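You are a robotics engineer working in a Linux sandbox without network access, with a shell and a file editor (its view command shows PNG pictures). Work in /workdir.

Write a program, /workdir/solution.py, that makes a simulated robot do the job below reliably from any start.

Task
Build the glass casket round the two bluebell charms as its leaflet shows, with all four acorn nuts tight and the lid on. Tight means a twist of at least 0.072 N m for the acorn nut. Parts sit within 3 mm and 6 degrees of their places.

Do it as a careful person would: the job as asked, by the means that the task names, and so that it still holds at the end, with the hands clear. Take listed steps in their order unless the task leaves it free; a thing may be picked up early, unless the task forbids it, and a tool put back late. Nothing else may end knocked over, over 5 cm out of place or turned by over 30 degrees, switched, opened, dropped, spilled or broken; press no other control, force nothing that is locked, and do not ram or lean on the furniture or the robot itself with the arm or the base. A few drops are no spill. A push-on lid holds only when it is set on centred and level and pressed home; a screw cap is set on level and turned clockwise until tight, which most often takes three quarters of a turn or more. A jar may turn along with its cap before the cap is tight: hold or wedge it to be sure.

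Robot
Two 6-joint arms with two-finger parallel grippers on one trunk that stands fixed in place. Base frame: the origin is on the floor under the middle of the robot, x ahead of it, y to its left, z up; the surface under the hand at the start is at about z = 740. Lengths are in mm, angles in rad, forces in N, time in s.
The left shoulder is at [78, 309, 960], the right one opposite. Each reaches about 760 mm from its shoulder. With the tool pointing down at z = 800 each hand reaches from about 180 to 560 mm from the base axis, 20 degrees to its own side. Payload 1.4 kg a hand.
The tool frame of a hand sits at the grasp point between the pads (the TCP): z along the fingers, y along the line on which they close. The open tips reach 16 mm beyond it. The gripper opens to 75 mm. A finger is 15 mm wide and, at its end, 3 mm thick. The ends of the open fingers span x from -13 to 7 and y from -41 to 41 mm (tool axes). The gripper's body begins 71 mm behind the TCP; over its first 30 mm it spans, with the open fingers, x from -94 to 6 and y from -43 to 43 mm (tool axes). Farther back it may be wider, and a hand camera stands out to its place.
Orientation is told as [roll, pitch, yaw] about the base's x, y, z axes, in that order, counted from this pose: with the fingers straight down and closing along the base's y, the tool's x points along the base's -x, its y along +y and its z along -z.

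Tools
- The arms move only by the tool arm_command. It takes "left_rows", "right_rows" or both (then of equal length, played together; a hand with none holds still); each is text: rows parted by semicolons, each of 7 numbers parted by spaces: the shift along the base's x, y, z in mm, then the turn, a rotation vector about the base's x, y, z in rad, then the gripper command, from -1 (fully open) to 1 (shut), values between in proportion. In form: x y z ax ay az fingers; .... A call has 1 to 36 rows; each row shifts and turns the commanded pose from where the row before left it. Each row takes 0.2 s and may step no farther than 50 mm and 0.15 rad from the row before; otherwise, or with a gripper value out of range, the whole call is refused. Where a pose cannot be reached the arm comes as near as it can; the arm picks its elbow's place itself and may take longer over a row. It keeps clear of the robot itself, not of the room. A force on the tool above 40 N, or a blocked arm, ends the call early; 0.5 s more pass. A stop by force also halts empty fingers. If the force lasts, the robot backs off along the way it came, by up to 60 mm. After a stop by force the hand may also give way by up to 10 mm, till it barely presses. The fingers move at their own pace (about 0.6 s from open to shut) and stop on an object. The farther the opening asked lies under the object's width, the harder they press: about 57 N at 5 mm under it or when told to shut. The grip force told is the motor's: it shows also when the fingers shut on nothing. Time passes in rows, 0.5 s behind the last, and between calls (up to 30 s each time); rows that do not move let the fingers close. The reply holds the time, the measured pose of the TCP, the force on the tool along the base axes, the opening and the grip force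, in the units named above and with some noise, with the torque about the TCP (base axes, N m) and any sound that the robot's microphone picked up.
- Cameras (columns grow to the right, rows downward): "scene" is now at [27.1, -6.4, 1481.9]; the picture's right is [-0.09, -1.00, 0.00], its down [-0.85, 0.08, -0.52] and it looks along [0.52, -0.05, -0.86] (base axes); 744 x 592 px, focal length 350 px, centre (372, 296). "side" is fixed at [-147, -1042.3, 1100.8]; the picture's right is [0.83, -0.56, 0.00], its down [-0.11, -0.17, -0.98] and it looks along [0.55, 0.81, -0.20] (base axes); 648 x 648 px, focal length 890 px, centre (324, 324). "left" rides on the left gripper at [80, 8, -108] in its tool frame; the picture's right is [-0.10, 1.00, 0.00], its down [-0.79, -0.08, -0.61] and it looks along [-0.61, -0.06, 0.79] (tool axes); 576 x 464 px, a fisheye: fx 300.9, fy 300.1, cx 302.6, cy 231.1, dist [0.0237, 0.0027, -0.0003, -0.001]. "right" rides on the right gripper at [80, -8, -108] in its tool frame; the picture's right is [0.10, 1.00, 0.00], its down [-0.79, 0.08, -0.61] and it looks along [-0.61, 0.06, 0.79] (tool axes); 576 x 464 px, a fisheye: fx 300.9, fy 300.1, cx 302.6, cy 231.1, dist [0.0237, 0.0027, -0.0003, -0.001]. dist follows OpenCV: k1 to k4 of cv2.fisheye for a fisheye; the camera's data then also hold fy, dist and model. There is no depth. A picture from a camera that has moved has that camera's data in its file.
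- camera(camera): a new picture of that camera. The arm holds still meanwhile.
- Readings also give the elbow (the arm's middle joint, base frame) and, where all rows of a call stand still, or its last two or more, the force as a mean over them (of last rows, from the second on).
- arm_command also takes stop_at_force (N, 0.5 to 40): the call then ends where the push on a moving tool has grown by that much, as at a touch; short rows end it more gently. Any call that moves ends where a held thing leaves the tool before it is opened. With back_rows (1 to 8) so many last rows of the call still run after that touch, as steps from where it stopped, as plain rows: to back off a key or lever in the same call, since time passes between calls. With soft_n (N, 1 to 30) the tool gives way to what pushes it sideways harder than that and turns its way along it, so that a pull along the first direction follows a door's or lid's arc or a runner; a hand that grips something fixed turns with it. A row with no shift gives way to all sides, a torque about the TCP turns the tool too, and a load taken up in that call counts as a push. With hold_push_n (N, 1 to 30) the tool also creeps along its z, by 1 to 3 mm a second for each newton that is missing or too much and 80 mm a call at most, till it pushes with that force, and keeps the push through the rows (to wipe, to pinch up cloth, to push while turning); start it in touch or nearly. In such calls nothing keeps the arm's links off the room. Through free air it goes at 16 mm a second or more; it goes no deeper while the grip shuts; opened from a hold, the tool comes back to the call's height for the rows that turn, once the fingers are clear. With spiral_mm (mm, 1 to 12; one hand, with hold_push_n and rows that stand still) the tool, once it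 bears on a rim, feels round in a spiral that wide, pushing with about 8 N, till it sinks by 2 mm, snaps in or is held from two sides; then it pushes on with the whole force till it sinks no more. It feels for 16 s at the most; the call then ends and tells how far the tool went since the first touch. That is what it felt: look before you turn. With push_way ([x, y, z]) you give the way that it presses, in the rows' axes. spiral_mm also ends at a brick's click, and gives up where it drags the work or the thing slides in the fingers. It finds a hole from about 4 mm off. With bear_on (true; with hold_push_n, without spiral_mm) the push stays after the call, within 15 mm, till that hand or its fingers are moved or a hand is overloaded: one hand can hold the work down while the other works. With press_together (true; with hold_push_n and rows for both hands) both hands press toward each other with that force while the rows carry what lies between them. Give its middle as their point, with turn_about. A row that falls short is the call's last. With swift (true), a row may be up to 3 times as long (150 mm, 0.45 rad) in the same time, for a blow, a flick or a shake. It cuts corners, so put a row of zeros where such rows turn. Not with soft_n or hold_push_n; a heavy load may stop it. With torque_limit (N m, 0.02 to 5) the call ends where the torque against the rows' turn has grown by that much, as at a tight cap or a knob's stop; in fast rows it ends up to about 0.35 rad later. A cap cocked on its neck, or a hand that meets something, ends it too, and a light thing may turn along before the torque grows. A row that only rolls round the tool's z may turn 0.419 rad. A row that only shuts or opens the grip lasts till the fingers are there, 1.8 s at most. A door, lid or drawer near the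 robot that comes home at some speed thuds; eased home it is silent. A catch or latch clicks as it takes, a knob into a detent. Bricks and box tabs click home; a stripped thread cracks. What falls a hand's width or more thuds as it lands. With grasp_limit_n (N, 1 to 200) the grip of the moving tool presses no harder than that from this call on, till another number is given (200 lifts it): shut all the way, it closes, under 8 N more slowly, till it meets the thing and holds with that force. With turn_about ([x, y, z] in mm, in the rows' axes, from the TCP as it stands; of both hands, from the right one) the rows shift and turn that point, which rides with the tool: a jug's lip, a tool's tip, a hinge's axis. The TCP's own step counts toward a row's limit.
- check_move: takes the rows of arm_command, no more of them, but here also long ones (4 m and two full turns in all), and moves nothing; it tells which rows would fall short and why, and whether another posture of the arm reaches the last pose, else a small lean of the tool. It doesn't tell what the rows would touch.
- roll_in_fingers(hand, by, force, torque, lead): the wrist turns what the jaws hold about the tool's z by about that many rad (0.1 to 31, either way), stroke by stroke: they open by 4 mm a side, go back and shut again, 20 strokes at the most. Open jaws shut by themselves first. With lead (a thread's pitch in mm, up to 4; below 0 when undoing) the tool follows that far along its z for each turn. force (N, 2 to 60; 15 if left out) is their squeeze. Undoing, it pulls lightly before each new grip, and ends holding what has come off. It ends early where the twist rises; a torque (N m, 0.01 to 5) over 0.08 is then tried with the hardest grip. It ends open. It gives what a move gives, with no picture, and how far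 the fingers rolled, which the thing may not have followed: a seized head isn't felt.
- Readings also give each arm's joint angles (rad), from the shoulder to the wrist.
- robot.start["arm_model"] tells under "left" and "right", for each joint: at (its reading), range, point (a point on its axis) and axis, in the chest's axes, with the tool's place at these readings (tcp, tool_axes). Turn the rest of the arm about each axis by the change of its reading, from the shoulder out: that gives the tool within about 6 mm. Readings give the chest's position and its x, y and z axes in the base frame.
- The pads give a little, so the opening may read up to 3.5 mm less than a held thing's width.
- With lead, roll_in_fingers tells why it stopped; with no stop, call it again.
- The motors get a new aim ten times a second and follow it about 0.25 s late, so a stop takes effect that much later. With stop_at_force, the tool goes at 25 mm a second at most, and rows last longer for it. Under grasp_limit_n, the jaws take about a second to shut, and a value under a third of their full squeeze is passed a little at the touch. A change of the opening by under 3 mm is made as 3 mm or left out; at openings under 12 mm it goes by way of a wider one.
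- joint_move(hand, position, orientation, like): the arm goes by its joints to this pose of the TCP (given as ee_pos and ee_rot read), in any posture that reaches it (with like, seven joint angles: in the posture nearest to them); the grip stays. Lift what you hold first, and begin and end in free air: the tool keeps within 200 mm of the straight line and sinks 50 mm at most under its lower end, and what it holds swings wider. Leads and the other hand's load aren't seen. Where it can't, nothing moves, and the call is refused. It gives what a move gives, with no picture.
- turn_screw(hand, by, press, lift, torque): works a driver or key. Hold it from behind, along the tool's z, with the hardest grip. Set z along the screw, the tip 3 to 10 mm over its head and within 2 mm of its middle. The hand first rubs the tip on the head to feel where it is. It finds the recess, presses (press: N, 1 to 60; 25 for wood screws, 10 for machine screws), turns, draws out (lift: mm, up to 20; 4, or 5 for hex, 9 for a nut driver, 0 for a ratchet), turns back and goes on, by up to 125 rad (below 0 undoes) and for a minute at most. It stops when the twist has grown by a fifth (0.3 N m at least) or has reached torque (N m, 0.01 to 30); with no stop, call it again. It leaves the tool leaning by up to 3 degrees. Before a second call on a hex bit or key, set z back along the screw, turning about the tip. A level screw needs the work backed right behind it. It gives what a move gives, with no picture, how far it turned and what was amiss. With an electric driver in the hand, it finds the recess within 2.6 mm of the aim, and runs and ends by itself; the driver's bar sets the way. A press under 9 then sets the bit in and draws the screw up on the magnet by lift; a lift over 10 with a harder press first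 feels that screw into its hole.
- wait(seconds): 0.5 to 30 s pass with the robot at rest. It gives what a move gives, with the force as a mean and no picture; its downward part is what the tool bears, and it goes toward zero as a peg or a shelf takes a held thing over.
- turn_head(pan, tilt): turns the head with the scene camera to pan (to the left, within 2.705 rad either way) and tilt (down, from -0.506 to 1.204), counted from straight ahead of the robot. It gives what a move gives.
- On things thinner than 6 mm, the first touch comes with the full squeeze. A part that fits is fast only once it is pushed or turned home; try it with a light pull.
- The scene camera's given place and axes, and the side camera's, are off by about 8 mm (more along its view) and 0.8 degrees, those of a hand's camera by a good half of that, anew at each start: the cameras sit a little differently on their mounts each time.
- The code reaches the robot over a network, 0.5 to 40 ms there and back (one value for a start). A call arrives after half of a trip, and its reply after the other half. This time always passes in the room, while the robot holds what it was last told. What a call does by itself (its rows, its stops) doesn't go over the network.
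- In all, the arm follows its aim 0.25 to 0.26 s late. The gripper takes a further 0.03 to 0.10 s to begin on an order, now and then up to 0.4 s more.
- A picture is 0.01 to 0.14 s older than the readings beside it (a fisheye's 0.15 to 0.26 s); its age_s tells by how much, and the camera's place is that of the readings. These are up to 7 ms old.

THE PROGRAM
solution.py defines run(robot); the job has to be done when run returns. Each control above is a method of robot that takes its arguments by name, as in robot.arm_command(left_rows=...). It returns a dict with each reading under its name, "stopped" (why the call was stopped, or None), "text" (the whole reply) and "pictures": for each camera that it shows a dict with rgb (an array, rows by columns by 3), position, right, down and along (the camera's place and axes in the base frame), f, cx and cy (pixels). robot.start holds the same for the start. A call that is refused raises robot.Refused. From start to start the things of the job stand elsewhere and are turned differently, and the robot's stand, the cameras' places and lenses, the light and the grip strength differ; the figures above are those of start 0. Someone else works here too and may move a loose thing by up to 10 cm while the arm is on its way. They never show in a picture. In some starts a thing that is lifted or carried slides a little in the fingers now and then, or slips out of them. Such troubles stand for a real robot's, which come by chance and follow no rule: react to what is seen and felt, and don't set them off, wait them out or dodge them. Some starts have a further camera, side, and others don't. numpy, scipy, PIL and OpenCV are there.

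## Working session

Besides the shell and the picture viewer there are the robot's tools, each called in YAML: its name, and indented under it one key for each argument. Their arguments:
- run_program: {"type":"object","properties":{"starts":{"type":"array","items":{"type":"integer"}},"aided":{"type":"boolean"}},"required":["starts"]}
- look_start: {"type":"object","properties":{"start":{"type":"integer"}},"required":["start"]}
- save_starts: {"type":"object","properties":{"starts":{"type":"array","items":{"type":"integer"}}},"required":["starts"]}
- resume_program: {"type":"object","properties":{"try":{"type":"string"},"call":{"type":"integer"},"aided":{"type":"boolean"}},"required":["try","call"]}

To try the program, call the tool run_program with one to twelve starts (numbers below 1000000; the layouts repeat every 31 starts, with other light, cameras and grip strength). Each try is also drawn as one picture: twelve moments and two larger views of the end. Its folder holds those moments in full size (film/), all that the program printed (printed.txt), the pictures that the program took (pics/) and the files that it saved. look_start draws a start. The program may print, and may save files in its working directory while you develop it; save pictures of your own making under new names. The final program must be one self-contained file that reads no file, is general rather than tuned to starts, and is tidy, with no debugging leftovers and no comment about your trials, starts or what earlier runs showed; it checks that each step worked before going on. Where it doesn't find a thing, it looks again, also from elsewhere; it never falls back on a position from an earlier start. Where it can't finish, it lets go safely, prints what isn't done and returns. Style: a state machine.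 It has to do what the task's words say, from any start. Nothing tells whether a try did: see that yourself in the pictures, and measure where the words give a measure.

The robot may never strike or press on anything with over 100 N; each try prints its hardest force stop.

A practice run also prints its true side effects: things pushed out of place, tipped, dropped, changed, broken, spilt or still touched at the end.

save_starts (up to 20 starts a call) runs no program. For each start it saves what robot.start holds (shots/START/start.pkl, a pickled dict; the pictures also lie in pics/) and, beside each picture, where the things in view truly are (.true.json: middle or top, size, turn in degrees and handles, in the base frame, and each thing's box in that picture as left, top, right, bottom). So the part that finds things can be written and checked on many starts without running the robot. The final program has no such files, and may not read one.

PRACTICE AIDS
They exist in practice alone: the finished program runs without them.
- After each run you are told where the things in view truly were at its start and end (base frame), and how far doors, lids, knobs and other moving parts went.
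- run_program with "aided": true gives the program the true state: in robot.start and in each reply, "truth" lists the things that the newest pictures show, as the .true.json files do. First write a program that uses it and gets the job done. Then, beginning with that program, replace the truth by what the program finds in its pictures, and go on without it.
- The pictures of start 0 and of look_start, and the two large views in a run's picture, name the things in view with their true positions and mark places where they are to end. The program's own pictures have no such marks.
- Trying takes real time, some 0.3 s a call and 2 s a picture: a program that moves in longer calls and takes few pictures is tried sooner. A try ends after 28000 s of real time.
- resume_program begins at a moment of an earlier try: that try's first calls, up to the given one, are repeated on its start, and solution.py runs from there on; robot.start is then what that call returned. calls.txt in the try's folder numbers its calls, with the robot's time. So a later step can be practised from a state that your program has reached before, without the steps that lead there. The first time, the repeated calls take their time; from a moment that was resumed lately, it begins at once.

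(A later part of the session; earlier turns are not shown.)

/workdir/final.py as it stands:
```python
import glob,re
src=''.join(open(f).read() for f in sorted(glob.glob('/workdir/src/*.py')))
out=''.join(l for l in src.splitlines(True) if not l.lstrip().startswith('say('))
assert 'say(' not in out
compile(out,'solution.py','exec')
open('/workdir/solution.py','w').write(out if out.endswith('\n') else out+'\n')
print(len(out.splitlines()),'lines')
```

run_program:
  starts: [249,280,311,342,373,404,435,466,298,329,360,304]
  aided: true

```text
start 249: the program ran to its end; ended at 526 s after 218 calls; force stops 0; side effects: none; picture: runs/070_start249/film.png
truly, at the start (base frame, mm): casket base middle [561.0, 133.0, 773.0], turned 59.0 degrees; velvet cushion middle [403.0, 164.0, 746.0], turned 27.0 degrees; bluebell charm middle [355.0, -48.0, 746.0], turned 84.0 degrees; bluebell charm middle [773.0, -202.0, 752.0], turned 159.0 degrees; long pane middle [611.0, 360.0, 771.0], turned -77.0 degrees; short pane middle [564.0, 349.0, 771.0], turned -77.0 degrees; long pane middle [517.0, 338.0, 771.0], turned -77.0 degrees; short pane middle [470.0, 327.0, 771.0], turned -77.0 degrees; casket rim middle [569.0, -56.0, 759.0], turned -96.0 degrees; casket lid middle [449.0, -59.0, 753.0], turned -92.0 degrees; acorn nut middle [344.0, -1.0, 747.0], turned 157.0 degrees; acorn nut middle [373.0, -114.0, 747.0], turned -128.0 degrees; acorn nut middle [368.0, 93.0, 747.0], turned -3.0 degrees; acorn nut middle [548.0, -251.0, 746.0], turned -130.0 degrees; rim board middle [569.0, -56.0, 748.0], turned -96.0 degrees; fluted bead middle [460.0, -295.0, 752.0], turned 0.0 degrees
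truly, at the end (base frame, mm): casket base middle [561.0, 133.0, 773.0], turned 59.0 degrees; velvet cushion middle [403.0, 164.0, 746.0], turned 27.0 degrees; bluebell charm middle [355.0, -48.0, 746.0], turned 84.0 degrees; bluebell charm middle [773.0, -202.0, 752.0], turned 159.0 degrees; long pane middle [611.0, 360.0, 771.0], turned -77.0 degrees; short pane middle [564.0, 349.0, 771.0], turned -77.0 degrees; long pane middle [517.0, 338.0, 771.0], turned -77.0 degrees; short pane middle [470.0, 327.0, 771.0], turned -77.0 degrees; casket rim middle [569.0, -56.0, 759.0], turned -96.0 degrees; casket lid middle [401.0, -179.0, 753.0], turned 25.0 degrees; acorn nut middle [344.0, -1.0, 747.0], turned 157.0 degrees; acorn nut middle [373.0, -114.0, 747.0], turned -128.0 degrees; acorn nut middle [368.0, 93.0, 747.0], turned -3.0 degrees; acorn nut middle [389.0, -275.0, 746.0], turned -180.0 degrees; fluted bead middle [460.0, -295.0, 752.0], turned 0.0 degrees; faceted bead middle [460.0, -345.0, 758.0], turned 0.0 degrees
[120] find_parts: not found: a charm
[170] mode (5, 5)
[181] gather_nuts: the nut slipped out of the fingers
[218] ['t15 c3.19 (555.3 -256.5 746.5 yaw 136.1', 't30 c4.31 (556.0 -257.0 746.5 yaw 132.7']
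[218] END None setbacks 2 tight 0 seated 0

start 280: the program ran to its end; ended at 228 s after 98 calls; force stops 0; side effects: none; picture: runs/070_start280/film.png
truly, at the start (base frame, mm): casket base middle [561.0, 133.0, 773.0], turned 59.0 degrees; velvet cushion middle [403.0, 164.0, 746.0], turned 27.0 degrees; bluebell charm middle [355.0, -48.0, 746.0], turned 84.0 degrees; bluebell charm middle [773.0, -202.0, 752.0], turned 159.0 degrees; long pane middle [611.0, 360.0, 771.0], turned -77.0 degrees; short pane middle [564.0, 349.0, 771.0], turned -77.0 degrees; long pane middle [517.0, 338.0, 771.0], turned -77.0 degrees; short pane middle [470.0, 327.0, 771.0], turned -77.0 degrees; casket rim middle [569.0, -56.0, 759.0], turned -96.0 degrees; casket lid middle [449.0, -59.0, 753.0], turned -92.0 degrees; acorn nut middle [344.0, -1.0, 747.0], turned 157.0 degrees; acorn nut middle [373.0, -114.0, 747.0], turned -128.0 degrees; acorn nut middle [368.0, 93.0, 747.0], turned -3.0 degrees; acorn nut middle [548.0, -251.0, 746.0], turned -130.0 degrees; glass pearl middle [460.0, -395.0, 755.0], turned 0.0 degrees; faceted bead middle [460.0, -345.0, 758.0], turned 0.0 degrees
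truly, at the end (base frame, mm): casket base middle [561.0, 133.0, 773.0], turned 59.0 degrees; velvet cushion middle [403.0, 164.0, 746.0], turned 27.0 degrees; bluebell charm middle [355.0, -48.0, 746.0], turned 84.0 degrees; bluebell charm middle [773.0, -202.0, 752.0], turned 160.0 degrees; long pane middle [611.0, 360.0, 771.0], turned -77.0 degrees; short pane middle [564.0, 349.0, 771.0], turned -77.0 degrees; long pane middle [517.0, 338.0, 771.0], turned -77.0 degrees; short pane middle [470.0, 327.0, 771.0], turned -77.0 degrees; casket rim middle [569.0, -56.0, 759.0], turned -96.0 degrees; casket lid middle [449.0, -59.0, 753.0], turned -92.0 degrees; acorn nut middle [344.0, -1.0, 747.0], turned 157.0 degrees; acorn nut middle [373.0, -114.0, 747.0], turned -128.0 degrees; acorn nut middle [368.0, 93.0, 747.0], turned -3.0 degrees; acorn nut middle [375.0, -167.0, 746.0], turned -150.0 degrees; fluted bead middle [460.0, -295.0, 752.0], turned 0.0 degrees; spare green bead middle [515.0, -295.0, 758.0], turned 0.0 degrees
[77] mode (5, 5)
[98] ['t15 c2.54 (556.3 -256.6 746.4 yaw 137.8']
[98] END None setbacks 0 tight 0 seated 0

start 311: the program ran to its end; ended at 272 s after 119 calls; force stops 0; side effects: none; picture: runs/070_start311/film.png
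truly, at the start (base frame, mm): casket base middle [561.0, 133.0, 773.0], turned 59.0 degrees; velvet cushion middle [403.0, 164.0, 746.0], turned 27.0 degrees; bluebell charm middle [355.0, -48.0, 746.0], turned 84.0 degrees; bluebell charm middle [773.0, -202.0, 752.0], turned 159.0 degrees; long pane middle [611.0, 360.0, 771.0], turned -77.0 degrees; short pane middle [564.0, 349.0, 771.0], turned -77.0 degrees; long pane middle [517.0, 338.0, 771.0], turned -77.0 degrees; short pane middle [470.0, 327.0, 771.0], turned -77.0 degrees; casket rim middle [569.0, -56.0, 759.0], turned -96.0 degrees; casket lid middle [449.0, -59.0, 753.0], turned -92.0 degrees; acorn nut middle [344.0, -1.0, 747.0], turned 157.0 degrees; acorn nut middle [373.0, -114.0, 747.0], turned -128.0 degrees; acorn nut middle [368.0, 93.0, 747.0], turned -3.0 degrees; acorn nut middle [548.0, -251.0, 746.0], turned -130.0 degrees; fluted bead middle [460.0, -295.0, 752.0], turned 0.0 degrees; spare green bead middle [515.0, -295.0, 758.0], turned 0.0 degrees
truly, at the end (base frame, mm): casket base middle [561.0, 133.0, 773.0], turned 59.0 degrees; velvet cushion middle [403.0, 164.0, 746.0], turned 27.0 degrees; bluebell charm middle [355.0, -48.0, 746.0], turned 84.0 degrees; bluebell charm middle [773.0, -202.0, 752.0], turned 159.0 degrees; long pane middle [611.0, 360.0, 771.0], turned -77.0 degrees; short pane middle [564.0, 349.0, 771.0], turned -77.0 degrees; long pane middle [517.0, 338.0, 771.0], turned -77.0 degrees; short pane middle [470.0, 327.0, 771.0], turned -77.0 degrees; casket rim middle [569.0, -56.0, 759.0], turned -96.0 degrees; casket lid middle [449.0, -59.0, 753.0], turned -92.0 degrees; acorn nut middle [344.0, -1.0, 747.0], turned 157.0 degrees; acorn nut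 middle [373.0, -114.0, 747.0], turned -128.0 degrees; acorn nut middle [368.0, 93.0, 747.0], turned -3.0 degrees; acorn nut middle [387.0, -165.0, 746.0], turned -149.0 degrees; fluted bead middle [460.0, -295.0, 752.0], turned 0.0 degrees; spare green bead middle [515.0, -295.0, 758.0], turned 0.0 degrees
[77] mode (5, 5)
[88] gather_nuts: the nut was missed by the fingers
[119] ['t15 c2.58 (556.2 -256.9 746.5 yaw 137.0', 't30 c3.7 (558.0 -258.1 746.5 yaw 134.4 ']
[119] END None setbacks 1 tight 0 seated 0

start 342: the program ran to its end; ended at 235 s after 103 calls; force stops 0; side effects: none; picture: runs/070_start342/film.png
truly, at the start (base frame, mm): casket base middle [561.0, 133.0, 773.0], turned 59.0 degrees; velvet cushion middle [403.0, 164.0, 746.0], turned 27.0 degrees; bluebell charm middle [355.0, -48.0, 746.0], turned 84.0 degrees; bluebell charm middle [773.0, -202.0, 752.0], turned 159.0 degrees; long pane middle [611.0, 360.0, 771.0], turned -77.0 degrees; short pane middle [564.0, 349.0, 771.0], turned -77.0 degrees; long pane middle [517.0, 338.0, 771.0], turned -77.0 degrees; short pane middle [470.0, 327.0, 771.0], turned -77.0 degrees; casket rim middle [569.0, -56.0, 759.0], turned -96.0 degrees; casket lid middle [449.0, -59.0, 753.0], turned -92.0 degrees; acorn nut middle [344.0, -1.0, 747.0], turned 157.0 degrees; acorn nut middle [373.0, -114.0, 747.0], turned -128.0 degrees; acorn nut middle [368.0, 93.0, 747.0], turned -3.0 degrees; acorn nut middle [548.0, -251.0, 746.0], turned -130.0 degrees; fluted bead middle [460.0, -295.0, 752.0], turned 0.0 degrees; rim board middle [569.0, -56.0, 748.0], turned -96.0 degrees
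truly, at the end (base frame, mm): casket base middle [561.0, 133.0, 773.0], turned 59.0 degrees; velvet cushion middle [403.0, 164.0, 746.0], turned 27.0 degrees; bluebell charm middle [355.0, -48.0, 746.0], turned 84.0 degrees; bluebell charm middle [773.0, -202.0, 752.0], turned 159.0 degrees; long pane middle [611.0, 360.0, 771.0], turned -77.0 degrees; short pane middle [564.0, 349.0, 771.0], turned -77.0 degrees; long pane middle [517.0, 338.0, 771.0], turned -77.0 degrees; short pane middle [470.0, 327.0, 771.0], turned -77.0 degrees; casket rim middle [569.0, -56.0, 759.0], turned -96.0 degrees; casket lid middle [449.0, -59.0, 753.0], turned -92.0 degrees; acorn nut middle [344.0, -1.0, 747.0], turned 157.0 degrees; acorn nut middle [373.0, -114.0, 747.0], turned -128.0 degrees; acorn nut middle [368.0, 93.0, 747.0], turned -3.0 degrees; acorn nut middle [376.0, -166.0, 746.0], turned -149.0 degrees; fluted bead middle [460.0, -295.0, 752.0], turned 0.0 degrees; spare green bead middle [515.0, -295.0, 758.0], turned 0.0 degrees
[79] mode (5, 5)
[103] ['t15 c2.54 (556.2 -256.5 746.4 yaw 138.0']
[103] END None setbacks 0 tight 0 seated 0

start 373: the program ran to its end; ended at 303 s after 125 calls; force stops 0; side effects: none; picture: runs/070_start373/film.png
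truly, at the start (base frame, mm): casket base middle [561.0, 133.0, 773.0], turned 59.0 degrees; velvet cushion middle [403.0, 164.0, 746.0], turned 27.0 degrees; bluebell charm middle [355.0, -48.0, 746.0], turned 84.0 degrees; bluebell charm middle [773.0, -202.0, 752.0], turned 159.0 degrees; long pane middle [611.0, 360.0, 771.0], turned -77.0 degrees; short pane middle [564.0, 349.0, 771.0], turned -77.0 degrees; long pane middle [517.0, 338.0, 771.0], turned -77.0 degrees; short pane middle [470.0, 327.0, 771.0], turned -77.0 degrees; casket rim middle [569.0, -56.0, 759.0], turned -96.0 degrees; casket lid middle [449.0, -59.0, 753.0], turned -92.0 degrees; acorn nut middle [344.0, -1.0, 747.0], turned 157.0 degrees; acorn nut middle [373.0, -114.0, 747.0], turned -128.0 degrees; acorn nut middle [368.0, 93.0, 747.0], turned -3.0 degrees; acorn nut middle [548.0, -251.0, 746.0], turned -130.0 degrees; fluted bead middle [460.0, -295.0, 752.0], turned 0.0 degrees; rim board middle [569.0, -56.0, 748.0], turned -96.0 degrees
truly, at the end (base frame, mm): casket base middle [561.0, 133.0, 773.0], turned 59.0 degrees; velvet cushion middle [403.0, 164.0, 746.0], turned 27.0 degrees; bluebell charm middle [355.0, -48.0, 746.0], turned 84.0 degrees; bluebell charm middle [820.0, -248.0, 746.0], turned 156.0 degrees; long pane middle [611.0, 360.0, 771.0], turned -77.0 degrees; short pane middle [564.0, 349.0, 771.0], turned -77.0 degrees; long pane middle [517.0, 338.0, 771.0], turned -77.0 degrees; short pane middle [470.0, 327.0, 771.0], turned -77.0 degrees; casket rim middle [569.0, -56.0, 759.0], turned -96.0 degrees; casket lid middle [449.0, -59.0, 753.0], turned -92.0 degrees; acorn nut middle [344.0, -1.0, 747.0], turned 157.0 degrees; acorn nut middle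 [373.0, -114.0, 747.0], turned -128.0 degrees; acorn nut middle [368.0, 93.0, 747.0], turned -3.0 degrees; acorn nut middle [379.0, -169.0, 746.0], turned 77.0 degrees; fluted bead middle [460.0, -295.0, 752.0], turned 0.0 degrees; spare green bead middle [515.0, -295.0, 758.0], turned 0.0 degrees
[101] mode (60, 60)
[125] ['t15 c18.59 (555.6 -255.7 746.4 yaw 139.']
[125] END None setbacks 0 tight 0 seated 0

start 404: the program ran to its end; ended at 274 s after 117 calls; force stops 0; side effects: none; picture: runs/070_start404/film.png
truly, at the start (base frame, mm): casket base middle [561.0, 133.0, 773.0], turned 59.0 degrees; velvet cushion middle [403.0, 164.0, 746.0], turned 27.0 degrees; bluebell charm middle [355.0, -48.0, 746.0], turned 84.0 degrees; bluebell charm middle [773.0, -202.0, 752.0], turned 159.0 degrees; long pane middle [611.0, 360.0, 771.0], turned -77.0 degrees; short pane middle [564.0, 349.0, 771.0], turned -77.0 degrees; long pane middle [517.0, 338.0, 771.0], turned -77.0 degrees; short pane middle [470.0, 327.0, 771.0], turned -77.0 degrees; casket rim middle [569.0, -56.0, 759.0], turned -96.0 degrees; casket lid middle [449.0, -59.0, 753.0], turned -92.0 degrees; acorn nut middle [344.0, -1.0, 747.0], turned 157.0 degrees; acorn nut middle [373.0, -114.0, 747.0], turned -128.0 degrees; acorn nut middle [368.0, 93.0, 747.0], turned -3.0 degrees; acorn nut middle [548.0, -251.0, 746.0], turned -130.0 degrees; fluted bead middle [460.0, -295.0, 752.0], turned 0.0 degrees; rim board middle [569.0, -56.0, 748.0], turned -96.0 degrees
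truly, at the end (base frame, mm): casket base middle [561.0, 133.0, 773.0], turned 59.0 degrees; velvet cushion middle [403.0, 164.0, 746.0], turned 27.0 degrees; bluebell charm middle [355.0, -48.0, 746.0], turned 84.0 degrees; bluebell charm middle [773.0, -202.0, 752.0], turned 159.0 degrees; long pane middle [611.0, 360.0, 771.0], turned -77.0 degrees; short pane middle [564.0, 349.0, 771.0], turned -77.0 degrees; long pane middle [517.0, 338.0, 771.0], turned -77.0 degrees; short pane middle [470.0, 327.0, 771.0], turned -77.0 degrees; casket rim middle [569.0, -56.0, 759.0], turned -96.0 degrees; casket lid middle [449.0, -59.0, 753.0], turned -92.0 degrees; acorn nut middle [344.0, -1.0, 747.0], turned 157.0 degrees; acorn nut middle [373.0, -114.0, 747.0], turned -128.0 degrees; acorn nut middle [368.0, 93.0, 747.0], turned -3.0 degrees; acorn nut middle [557.0, -261.0, 749.0], turned 105.0 degrees; barrel bead middle [570.0, -295.0, 756.0], turned 0.0 degrees; fluted bead middle [570.0, -345.0, 752.0], turned 0.0 degrees
[77] mode (5, 5)
[87] gather_nuts: the nut was missed by the fingers
[107] gather_nuts: the nut slipped out of the fingers
[117] ['t15 c2.54 (556.4 -256.3 746.5 yaw 139.3', 't30 c3.65 (560.3 -252.6 746.4 yaw 142.0']
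[117] END None setbacks 2 tight 0 seated 0

start 435: the program ran to its end; ended at 536 s after 227 calls; force stops 0; side effects: none; picture: runs/070_start435/film.png
truly, at the start (base frame, mm): casket base middle [561.0, 133.0, 773.0], turned 59.0 degrees; velvet cushion middle [403.0, 164.0, 746.0], turned 27.0 degrees; bluebell charm middle [355.0, -48.0, 746.0], turned 84.0 degrees; bluebell charm middle [773.0, -202.0, 752.0], turned 159.0 degrees; long pane middle [611.0, 360.0, 771.0], turned -77.0 degrees; short pane middle [564.0, 349.0, 771.0], turned -77.0 degrees; long pane middle [517.0, 338.0, 771.0], turned -77.0 degrees; short pane middle [470.0, 327.0, 771.0], turned -77.0 degrees; casket rim middle [569.0, -56.0, 759.0], turned -96.0 degrees; casket lid middle [449.0, -59.0, 753.0], turned -92.0 degrees; acorn nut middle [344.0, -1.0, 747.0], turned 157.0 degrees; acorn nut middle [373.0, -114.0, 747.0], turned -128.0 degrees; acorn nut middle [368.0, 93.0, 747.0], turned -3.0 degrees; acorn nut middle [548.0, -251.0, 746.0], turned -130.0 degrees; glass pearl middle [460.0, -395.0, 755.0], turned 0.0 degrees; faceted bead middle [460.0, -345.0, 758.0], turned 0.0 degrees
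truly, at the end (base frame, mm): casket base middle [561.0, 133.0, 773.0], turned 59.0 degrees; velvet cushion middle [403.0, 164.0, 746.0], turned 27.0 degrees; bluebell charm middle [355.0, -48.0, 746.0], turned 84.0 degrees; bluebell charm middle [775.0, -201.0, 752.0], turned 157.0 degrees; long pane middle [611.0, 360.0, 771.0], turned -77.0 degrees; short pane middle [564.0, 349.0, 771.0], turned -77.0 degrees; long pane middle [517.0, 338.0, 771.0], turned -77.0 degrees; short pane middle [470.0, 327.0, 771.0], turned -77.0 degrees; casket rim middle [569.0, -56.0, 759.0], turned -96.0 degrees; casket lid middle [399.0, -181.0, 753.0], turned 24.0 degrees; acorn nut middle [344.0, -1.0, 747.0], turned 157.0 degrees; acorn nut middle [373.0, -114.0, 747.0], turned -128.0 degrees; acorn nut middle [368.0, 93.0, 747.0], turned -3.0 degrees; acorn nut middle [387.0, 240.0, 746.0], turned -30.0 degrees; pane board middle [541.0, 343.0, 750.0], turned -77.0 degrees; rim board middle [569.0, -56.0, 748.0], turned -96.0 degrees
[128] find_parts: not found: a charm
[159] mode (5, 5)
[170] gather_nuts: the nut was missed by the fingers
[188] gather_nuts: the nut was missed by the fingers
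[227] ['t15 c3.19 (556.4 -255.6 746.4 yaw 139.4', 't30 c4.31 (558.2 -257.3 746.4 yaw 137.3', 't45 c5.08 (571.5 -260.9 746.4 yaw 137.4']
[227] END None setbacks 3 tight 0 seated 0

start 466: the program ran to its end; ended at 378 s after 165 calls; force stops 0; side effects: casket nut is still touched; picture: runs/070_start466/film.png
truly, at the start (base frame, mm): casket base middle [561.0, 133.0, 773.0], turned 59.0 degrees; velvet cushion middle [403.0, 164.0, 746.0], turned 27.0 degrees; bluebell charm middle [355.0, -48.0, 746.0], turned 84.0 degrees; bluebell charm middle [773.0, -202.0, 752.0], turned 159.0 degrees; long pane middle [611.0, 360.0, 771.0], turned -77.0 degrees; short pane middle [564.0, 349.0, 771.0], turned -77.0 degrees; long pane middle [517.0, 338.0, 771.0], turned -77.0 degrees; short pane middle [470.0, 327.0, 771.0], turned -77.0 degrees; casket rim middle [569.0, -56.0, 759.0], turned -96.0 degrees; casket lid middle [449.0, -59.0, 753.0], turned -92.0 degrees; acorn nut middle [344.0, -1.0, 747.0], turned 157.0 degrees; acorn nut middle [373.0, -114.0, 747.0], turned -128.0 degrees; acorn nut middle [368.0, 93.0, 747.0], turned -3.0 degrees; acorn nut middle [548.0, -251.0, 746.0], turned -130.0 degrees; glass pearl middle [460.0, -395.0, 755.0], turned 0.0 degrees; faceted bead middle [460.0, -345.0, 758.0], turned 0.0 degrees
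truly, at the end (base frame, mm): casket base middle [561.0, 133.0, 773.0], turned 59.0 degrees; velvet cushion middle [403.0, 164.0, 746.0], turned 27.0 degrees; bluebell charm middle [355.0, -48.0, 746.0], turned 84.0 degrees; bluebell charm middle [774.0, -202.0, 752.0], turned 158.0 degrees; long pane middle [611.0, 360.0, 771.0], turned -77.0 degrees; short pane middle [564.0, 349.0, 771.0], turned -77.0 degrees; long pane middle [517.0, 338.0, 771.0], turned -77.0 degrees; short pane middle [470.0, 327.0, 771.0], turned -77.0 degrees; casket rim middle [569.0, -56.0, 759.0], turned -96.0 degrees; casket lid middle [449.0, -59.0, 753.0], turned -92.0 degrees; acorn nut middle [344.0, -1.0, 747.0], turned 157.0 degrees; acorn nut middle [373.0, -114.0, 747.0], turned -128.0 degrees; acorn nut middle [368.0, 93.0, 747.0], turned -3.0 degrees; acorn nut middle [580.0, -248.0, 746.0], turned 31.0 degrees; barrel bead middle [570.0, -295.0, 756.0], turned 0.0 degrees; acorn board middle [631.0, -205.0, 744.0], turned -96.0 degrees
[79] mode (5, 5)
[89] gather_nuts: the nut was missed by the fingers
[109] gather_nuts: the nut was missed by the fingers
[129] gather_nuts: the nut was missed by the fingers
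[147] gather_nuts: the nut was missed by the fingers
[165] gather_nuts: the nut slipped out of the fingers
[165] END recover setbacks 5 tight 0 seated 0

start 298: the program ran to its end; ended at 243 s after 100 calls; force stops 0; side effects: none; picture: runs/070_start298/film.png
truly, at the start (base frame, mm): casket base middle [520.0, 120.0, 773.0], turned -86.0 degrees; velvet cushion middle [347.0, 135.0, 746.0], turned 55.0 degrees; bluebell charm middle [361.0, -111.0, 746.0], turned 65.0 degrees; bluebell charm middle [726.0, -136.0, 746.0], turned -61.0 degrees; long pane middle [511.0, 344.0, 771.0], turned -97.0 degrees; short pane middle [463.0, 350.0, 771.0], turned -97.0 degrees; long pane middle [415.0, 356.0, 771.0], turned -97.0 degrees; short pane middle [368.0, 362.0, 771.0], turned -97.0 degrees; casket rim middle [527.0, -47.0, 759.0], turned -86.0 degrees; casket lid middle [340.0, -19.0, 753.0], turned -10.0 degrees; acorn nut middle [362.0, -173.0, 746.0], turned 126.0 degrees; acorn nut middle [302.0, -115.0, 747.0], turned 65.0 degrees; acorn nut middle [557.0, -157.0, 746.0], turned 39.0 degrees; acorn nut middle [435.0, 197.0, 747.0], turned 164.0 degrees; acorn board middle [459.0, -210.0, 744.0], turned -87.0 degrees; fluted bead middle [410.0, -295.0, 752.0], turned 0.0 degrees
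truly, at the end (base frame, mm): casket base middle [520.0, 120.0, 773.0], turned -86.0 degrees; velvet cushion middle [345.0, 231.0, 746.0], turned 57.0 degrees; bluebell charm middle [361.0, -111.0, 746.0], turned 65.0 degrees; bluebell charm middle [726.0, -136.0, 746.0], turned -61.0 degrees; long pane middle [511.0, 344.0, 771.0], turned -97.0 degrees; short pane middle [463.0, 350.0, 771.0], turned -97.0 degrees; long pane middle [415.0, 356.0, 771.0], turned -97.0 degrees; short pane middle [368.0, 362.0, 771.0], turned -97.0 degrees; casket rim middle [527.0, -47.0, 759.0], turned -86.0 degrees; casket lid middle [340.0, -19.0, 753.0], turned -10.0 degrees; acorn nut middle [330.0, 68.0, 746.0], turned 50.0 degrees; acorn nut middle [302.0, -115.0, 747.0], turned 65.0 degrees; acorn nut middle [557.0, -157.0, 746.0], turned 39.0 degrees; acorn nut middle [435.0, 197.0, 747.0], turned 164.0 degrees; rim board middle [527.0, -47.0, 748.0], turned -86.0 degrees; pane board middle [439.0, 353.0, 750.0], turned -97.0 degrees
[77] mode (60, 60)
[100] ['t0 c20.77 (369.7 -167.6 746.4 yaw -142.']
[100] END None setbacks 0 tight 0 seated 0

start 329: the program ran to its end; ended at 384 s after 168 calls; force stops 0; side effects: none; picture: runs/070_start329/film.png
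truly, at the start (base frame, mm): casket base middle [520.0, 120.0, 773.0], turned -86.0 degrees; velvet cushion middle [347.0, 135.0, 746.0], turned 55.0 degrees; bluebell charm middle [361.0, -111.0, 746.0], turned 65.0 degrees; bluebell charm middle [726.0, -136.0, 746.0], turned -61.0 degrees; long pane middle [511.0, 344.0, 771.0], turned -97.0 degrees; short pane middle [463.0, 350.0, 771.0], turned -97.0 degrees; long pane middle [415.0, 356.0, 771.0], turned -97.0 degrees; short pane middle [368.0, 362.0, 771.0], turned -97.0 degrees; casket rim middle [527.0, -47.0, 759.0], turned -86.0 degrees; casket lid middle [340.0, -19.0, 753.0], turned -10.0 degrees; acorn nut middle [362.0, -173.0, 746.0], turned 126.0 degrees; acorn nut middle [302.0, -115.0, 747.0], turned 65.0 degrees; acorn nut middle [557.0, -157.0, 746.0], turned 39.0 degrees; acorn nut middle [435.0, 197.0, 747.0], turned 164.0 degrees; glass pearl middle [410.0, -395.0, 755.0], turned 0.0 degrees; faceted bead middle [410.0, -345.0, 758.0], turned 0.0 degrees
truly, at the end (base frame, mm): casket base middle [520.0, 120.0, 773.0], turned -86.0 degrees; velvet cushion middle [347.0, 135.0, 746.0], turned 55.0 degrees; bluebell charm middle [361.0, -111.0, 746.0], turned 65.0 degrees; bluebell charm middle [726.0, -136.0, 746.0], turned -61.0 degrees; long pane middle [511.0, 344.0, 771.0], turned -97.0 degrees; short pane middle [463.0, 350.0, 771.0], turned -97.0 degrees; long pane middle [415.0, 356.0, 771.0], turned -97.0 degrees; short pane middle [368.0, 362.0, 771.0], turned -97.0 degrees; casket rim middle [527.0, -47.0, 759.0], turned -86.0 degrees; casket lid middle [340.0, -19.0, 753.0], turned -10.0 degrees; acorn nut middle [340.0, -297.0, 746.0], turned -30.0 degrees; acorn nut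 middle [302.0, -115.0, 747.0], turned 65.0 degrees; acorn nut middle [387.0, 72.0, 746.0], turned -149.0 degrees; acorn nut middle [435.0, 197.0, 747.0], turned 164.0 degrees; faceted bead middle [410.0, -345.0, 758.0], turned 0.0 degrees; glass pearl middle [410.0, -395.0, 755.0], turned 0.0 degrees
[77] mode (5, 5)
[115] gather_nuts: the nut slipped out of the fingers
[134] gather_nuts: the nut was missed by the fingers
[168] ['t-20 c4.15 (564.4 -164.3 746.4 yaw 128.', 't0 c2.11 (371.5 -168.4 746.5 yaw -143.1', 't15 c3.19 (373.1 -168.6 746.4 yaw -143.', 't-15 c3.68 (385.2 -170.3 746.5 yaw -158']
[168] END None setbacks 2 tight 0 seated 0

start 360: the program ran to its end; ended at 291 s after 123 calls; force stops 0; side effects: none; picture: runs/070_start360/film.png
truly, at the start (base frame, mm): casket base middle [520.0, 120.0, 773.0], turned -86.0 degrees; velvet cushion middle [347.0, 135.0, 746.0], turned 55.0 degrees; bluebell charm middle [361.0, -111.0, 746.0], turned 65.0 degrees; bluebell charm middle [726.0, -136.0, 746.0], turned -61.0 degrees; long pane middle [511.0, 344.0, 771.0], turned -97.0 degrees; short pane middle [463.0, 350.0, 771.0], turned -97.0 degrees; long pane middle [415.0, 356.0, 771.0], turned -97.0 degrees; short pane middle [368.0, 362.0, 771.0], turned -97.0 degrees; casket rim middle [527.0, -47.0, 759.0], turned -86.0 degrees; casket lid middle [340.0, -19.0, 753.0], turned -10.0 degrees; acorn nut middle [362.0, -173.0, 746.0], turned 126.0 degrees; acorn nut middle [302.0, -115.0, 747.0], turned 65.0 degrees; acorn nut middle [557.0, -157.0, 746.0], turned 39.0 degrees; acorn nut middle [435.0, 197.0, 747.0], turned 164.0 degrees; glass pearl middle [410.0, -395.0, 755.0], turned 0.0 degrees; faceted bead middle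 [410.0, -345.0, 758.0], turned 0.0 degrees
truly, at the end (base frame, mm): casket base middle [520.0, 120.0, 773.0], turned -86.0 degrees; velvet cushion middle [347.0, 135.0, 746.0], turned 55.0 degrees; bluebell charm middle [361.0, -111.0, 746.0], turned 65.0 degrees; bluebell charm middle [726.0, -136.0, 746.0], turned -61.0 degrees; long pane middle [511.0, 344.0, 771.0], turned -97.0 degrees; short pane middle [463.0, 350.0, 771.0], turned -97.0 degrees; long pane middle [415.0, 356.0, 771.0], turned -97.0 degrees; short pane middle [368.0, 362.0, 771.0], turned -97.0 degrees; casket rim middle [527.0, -47.0, 759.0], turned -86.0 degrees; casket lid middle [340.0, -19.0, 753.0], turned -10.0 degrees; acorn nut middle [388.0, 62.0, 746.0], turned -15.0 degrees; acorn nut middle [302.0, -115.0, 747.0], turned 65.0 degrees; acorn nut middle [327.0, 225.0, 746.0], turned -36.0 degrees; acorn nut middle [435.0, 197.0, 747.0], turned 164.0 degrees; pane board middle [439.0, 353.0, 750.0], turned -97.0 degrees; glass pearl middle [410.0, -395.0, 755.0], turned 0.0 degrees
[77] mode (60, 60)
[123] ['t0 c24.2 (371.5 -167.9 746.4 yaw -141.9', 't40 c21.72 (564.6 -164.3 746.4 yaw 128.']
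[123] END None setbacks 0 tight 0 seated 0

start 304: the program ran to its end; ended at 240 s after 108 calls; force stops 0; side effects: none; picture: runs/070_start304/film.png
truly, at the start (base frame, mm): casket base middle [533.0, 13.0, 773.0], turned 179.0 degrees; velvet cushion middle [398.0, 104.0, 746.0], turned 70.0 degrees; bluebell charm middle [767.0, -330.0, 746.0], turned 167.0 degrees; bluebell charm middle [364.0, -424.0, 746.0], turned 125.0 degrees; long pane middle [624.0, 245.0, 771.0], turned -88.0 degrees; short pane middle [576.0, 244.0, 771.0], turned -88.0 degrees; long pane middle [528.0, 243.0, 771.0], turned -88.0 degrees; short pane middle [480.0, 241.0, 771.0], turned -88.0 degrees; casket rim middle [560.0, -158.0, 759.0], turned -90.0 degrees; casket lid middle [413.0, -120.0, 753.0], turned 7.0 degrees; acorn nut middle [543.0, -283.0, 754.0], turned 47.0 degrees; acorn nut middle [424.0, -26.0, 747.0], turned -6.0 degrees; acorn nut middle [344.0, -216.0, 747.0], turned 88.0 degrees; acorn nut middle [550.0, -334.0, 746.0], turned -67.0 degrees; fluted bead middle [460.0, -395.0, 752.0], turned 0.0 degrees; acorn board middle [537.0, -286.0, 744.0], turned -91.0 degrees
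truly, at the end (base frame, mm): casket base middle [533.0, 13.0, 773.0], turned 179.0 degrees; velvet cushion middle [398.0, 104.0, 746.0], turned 70.0 degrees; bluebell charm middle [767.0, -330.0, 746.0], turned 167.0 degrees; bluebell charm middle [364.0, -424.0, 746.0], turned 125.0 degrees; long pane middle [624.0, 245.0, 771.0], turned -88.0 degrees; short pane middle [576.0, 244.0, 771.0], turned -88.0 degrees; long pane middle [528.0, 243.0, 771.0], turned -88.0 degrees; short pane middle [480.0, 241.0, 771.0], turned -88.0 degrees; casket rim middle [560.0, -158.0, 759.0], turned -90.0 degrees; casket lid middle [413.0, -120.0, 753.0], turned 7.0 degrees; acorn nut middle [543.0, -283.0, 754.0], turned 47.0 degrees; acorn nut middle [424.0, -26.0, 747.0], turned -6.0 degrees; acorn nut middle [344.0, -216.0, 747.0], turned 88.0 degrees; acorn nut middle [401.0, -204.0, 746.0], turned -90.0 degrees; acorn board middle [537.0, -286.0, 744.0], turned -91.0 degrees; rim board middle [560.0, -158.0, 748.0], turned -90.0 degrees
[77] mode (5, 5)
[108] ['t10 c2.57 (542.1 -339.7 746.4 yaw 24.8 ']
[108] END None setbacks 0 tight 0 seated 0
```

```bash
cd /workdir && export OMP_NUM_THREADS=1 && grep -n "SHALLOW_COSTS\|def plan_lift\|def plan_shove\|def edge_grips" -r src | head; python3 final.py && python3 lint.py | grep -v ^unused; python3 lint2.py; wc solution.py
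```

```text
src/i_reach.py:55:    def plan_shove(self, nut):
src/i_reach.py:65:    def plan_lift(self, nut):
src/g_handling.py:104:def edge_grips(nut):
src/k_builder.py:17:SHALLOW_COSTS = (30, 0)
src/k_builder.py:266:                if lifting is not None and (chosen is None or lifting.cost + SHALLOW_COSTS[len(nut.failures) % 2] < chosen.cost):
3579 lines
undefined traceback in step
set()
_solve 990 {'anchor'}
longest 153
  3579  22620 179239 solution.py
```

```bash
cd /workdir && sed -n 40,110p src/i_reach.py; sed -n 95,125p src/g_handling.py; sed -n 245,290p src/k_builder.py; grep -n "traceback" solution.py; diff <(cat /tmp/src_067/g_handling.py) src/g_handling.py; diff /tmp/src_067/i_reach.py src/i_reach.py
```

```text
            return
        arm, ways = self.fetch(lid, chosen), []
        for turn, half in zip(QUARTERS, (56, 36, 56, 36)):
            edge = start @ flat(0, 0, 0, turn) @ shift(half)
            tipped = shift(z=14) @ edge @ pose(ry(0.85)) @ inv(edge) @ start @ inv(arm.hold)
            run_out = self.scene.inside(apply(edge, [(150, 0, 0)]))[0]
            if run_out > 0 and arm.spare(tipped) > 8 and arm.room(tipped) > 4:
                ways.append((run_out, tipped))
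        if ways:
            level = arm.pose
            arm.glide(max(ways, key=lambda way: way[0])[1], hold=6)
            arm.glide(level)
        self.set_down(arm, chosen.target)
        self.doubt_around(start[:3, 3])

    def plan_shove(self, nut):
        """A plan that slides a nut away from what it lies against, or None."""
        now, targets = self.scene.free_around(nut.middle[None], [nut])[0], []
        for length, angle in itertools.product((12, 22, 35), np.arange(12) * np.pi / 6):
            step = length * rz(angle)[:, 0]
            room = self.scene.free_around(nut.middle + np.outer((0.3, 0.6, 1), step), [nut])
            if 0 < now < 14 and room.min() > now and room[-1] > now + 4:
                targets.append((shift(*step) @ nut.pose, length / 10 + max(24 - room[-1], 0)))
        return plan(self, nut, targets, edge_grips(nut)) if targets else None

    def plan_lift(self, nut):
        """A plan that lays a nut elsewhere with a shallow grip, where it lies against a board or between two; or None."""
        if stands(nut) or self.scene.free_around(nut.middle[None], [nut])[0] > 18 and not nut.hemmed_in:
            return None
        nut.hemmed_in = False
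        return plan(self, nut, self.resting_poses(nut), edge_grips(nut))

    def free_run(self, arm, thing, direction):
        """The places through which a small thing can be drawn in that direction."""
        radius = 18 if thing.kind == "charm" else 10
        ignore = self.scene.all(*SMALL) + self.scene.all("nut board") * bool(thing.corners()[:, 2].max() > TABLE + 17)
        run = thing.middle + np.outer(np.arange(0, 161, 8), rz(direction)[:, 0])
        room = self.scene.free_around(run, ignore)
        stop = (room < min(radius + 4, room[0] - 1)) | (np.array([arm.distance(p) for p in run]) < 570)
        return run[:np.r_[stop, True].argmax()]

    def rake_path(self, arm, grip, thing, start, run):
        """The rim's poses while it draws a thing along the run, as far as rim and hand stay clear."""
        skin, small, path, lift = Thing("rim", None).skin(), self.scene.all("rim", *SMALL), [], 0
        highest = 10 if thing.corners()[:, 2].max() > TABLE + 17 else 1.5
        for place in run:
            T = shift(*(place - run[0])) @ start
            while self.scene.clearance(apply(shift(z=lift) @ T, skin), small, table=False) < 1 and lift <= highest:
                lift += 1
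            T = shift(z=lift) @ T
            hand = placed(arm.side, T @ grip.pose, hand_points(13))
            if lift > highest or self.scene.clearance(hand, small, table=False) < 1.5 or arm.spare(T @ grip.pose) < 8:
                break
            path.append(T)
        return path

    def plan_rake(self, thing):
        """The best way to drop the rim over a thing and draw it nearer: a plan, and the rim's path."""
        rim, arm, radius = self.scene.one("rim"), self.nearest_arm(thing.middle), 17 if thing.kind == "charm" else 9
        outward, skin, starts = arm.azimuth(thing.middle), rim.skin(), []
        for grip in rake_grips(rim):
            T = rim.pose @ grip.pose
            cost = grip.cost + failure_cost(arm, grip, rim) + reach_cost(arm, T)
            cost += room_cost(arm, T, grip.opening, rim, self.scene.all("rim board"))
            bars = [bar for bar in range(4) if rz(bar * np.pi / 2)[:, 0] @ grip.pose[:3, 3] < 0 and cost < np.inf]
            for bar, turn, aside, pitch, margin in itertools.product(
                    bars, np.arange(-48, 49, 8) * DEG, (-1, 0, 1), np.arange(0, 19, 3) * DEG, (3.5, 6, 10)):
                start = hook_pose(thing.middle, outward + turn, bar, aside, pitch, radius + margin)
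                total = cost + reach_cost(arm, start @ grip.pose) * 1.5 + 25 / margin + 10 * pitch
                if total < np.inf and all(apply(start @ grip.pose, points)[:, 2].min() > TABLE + gap
                                          for points, gap in ((BULK_POINTS, 7), (TIP_CORNERS, -1.1))):
    grip.pose = inv(lying((0, 0), 0, 0)) @ grip.pose
    return grip


LYING_NUT_GRIPS = [lying_nut_grip(*way) for way in itertools.product(HALVES, np.arange(-80, 81, 20) * DEG, TILTS)]
LYING_NUT_GRIPS += [lying_nut_grip(*way) for way in itertools.product(HALVES, np.arange(-80, 91, 10) * DEG, TILTS[1::3], (-3, 3))]
UPRIGHTING_GRIPS = [grip for grip in LYING_NUT_GRIPS if grip.pointing > 0.4]


def edge_grips(nut):
    """Light, shallow grips on a nut that lies against a board or between two, with the fingertips on the boards."""
    choices = [copy.copy(grip) for grip in grips(nut)]
    for grip in choices:
        grip.pose, grip.force = inv(nut.pose) @ shift(z=BOARD) @ nut.pose @ grip.pose, 7
    return choices


class Plan:
    def __init__(self, arm, grip, target, cost):
        self.arm, self.grip, self.target, self.cost = arm, grip, target, cost


def reach_cost(arm, T, lift=15):
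    """How near the arm is to the end of its reach at a pose, and that much above it."""
    spare = arm.spare(T)
    if spare >= 8:
        spare = min(spare, arm.spare(shift(z=lift) @ T))
    return np.inf if spare < 8 or arm.distance(T[:3, 3]) < 130 else max(45 - spare, 0) ** 2 / 150


def seating_cost(arm, T):
        self.insert(arm, seat, POST_TOP - FLOOR, 0.5)
        self.leave(arm, seat, 12)
        return "fit_panes"

    def return_rack(self):
        if self.rack_home is None:
            return "gather_nuts"
        away = between(self.rack_home, self.scene.one("rack").pose)
        chosen = self.plan_rack_home() if norm(away[:2]) > 38 or abs(away[5]) > 22 * DEG else None
        if chosen is None:
            return "gather_nuts"
        self.drag(self.scene.one("rack"), chosen)
        return "return_rack"

    def gather_nuts(self):
        """Brings far nuts near while the rim is still there to rake with."""
        for nut in self.unseated("nut") if self.unseated("rim") else ():
            if pick_cost(self, nut) > 12:
                if not nut.studied:
                    self.study(nut)
                chosen, lifting = self.uprighting(nut, self.arms) or plan(self, nut, self.resting_poses(nut)), self.plan_lift(nut)
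                if lifting is not None and (chosen is None or lifting.cost + SHALLOW_COSTS[len(nut.failures) % 2] < chosen.cost):
                    chosen = lifting
                if chosen is None or chosen.cost > 40 + 30 * self.recent_setbacks:
                    self.free(nut)
                else:
                    self.shift_to(nut, chosen)
                    self.study(nut)
                return "gather_nuts"
        return "fit_rim"

    def fit_rim(self):
        for rim in self.unseated("rim"):
            chosen = self.plan_for(rim, RIM_SEATS)
            seat, arm = self.seat_of(chosen), self.fetch(rim, chosen)
            self.insert(arm, seat, STUD_TOP - POST_TOP, 0.6)
            self.leave(arm, seat, 24)
        return "fit_nuts"

    def fit_nuts(self):
        for k, nut in self.nuts.items():
            if nut not in self.tight:
                self.run_down(nut, STUDS[k])
        free = [k for k in range(4) if k not in self.nuts]
        if not free:
            return "tighten_nuts"
105c105
<     """Shallow grips on a nut that lies against a board or between two, with the fingertips on the boards."""
---
>     """Light, shallow grips on a nut that lies against a board or between two, with the fingertips on the boards."""
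108c108
<         grip.pose = inv(nut.pose) @ shift(z=BOARD) @ nut.pose @ grip.pose
---
>         grip.pose, grip.force = inv(nut.pose) @ shift(z=BOARD) @ nut.pose @ grip.pose, 7
24c24
<         shoving = self.plan_shove(thing) if thing.kind == "nut" else None
---
>         shoving, lifting = (self.plan_shove(thing), self.plan_lift(thing)) if thing.kind == "nut" else (None, None)
27a28,29
>         elif lifting is not None and (lifting.cost < 30 or self.carrier(self.scene.one("rim")) is not None):
>             self.shift_to(thing, lifting)
63,64c65,68
<     def lift_out(self, nut):
<         """Lays a nut elsewhere with a shallow grip, where the fingers cannot get down beside it."""
---
>     def plan_lift(self, nut):
>         """A plan that lays a nut elsewhere with a shallow grip, where it lies against a board or between two; or None."""
>         if stands(nut) or self.scene.free_around(nut.middle[None], [nut])[0] > 18 and not nut.hemmed_in:
>             return None
66c70
<         self.shift_to(nut, plan(self, nut, self.resting_poses(nut), edge_grips(nut)))
---
>         return plan(self, nut, self.resting_poses(nut), edge_grips(nut))
```

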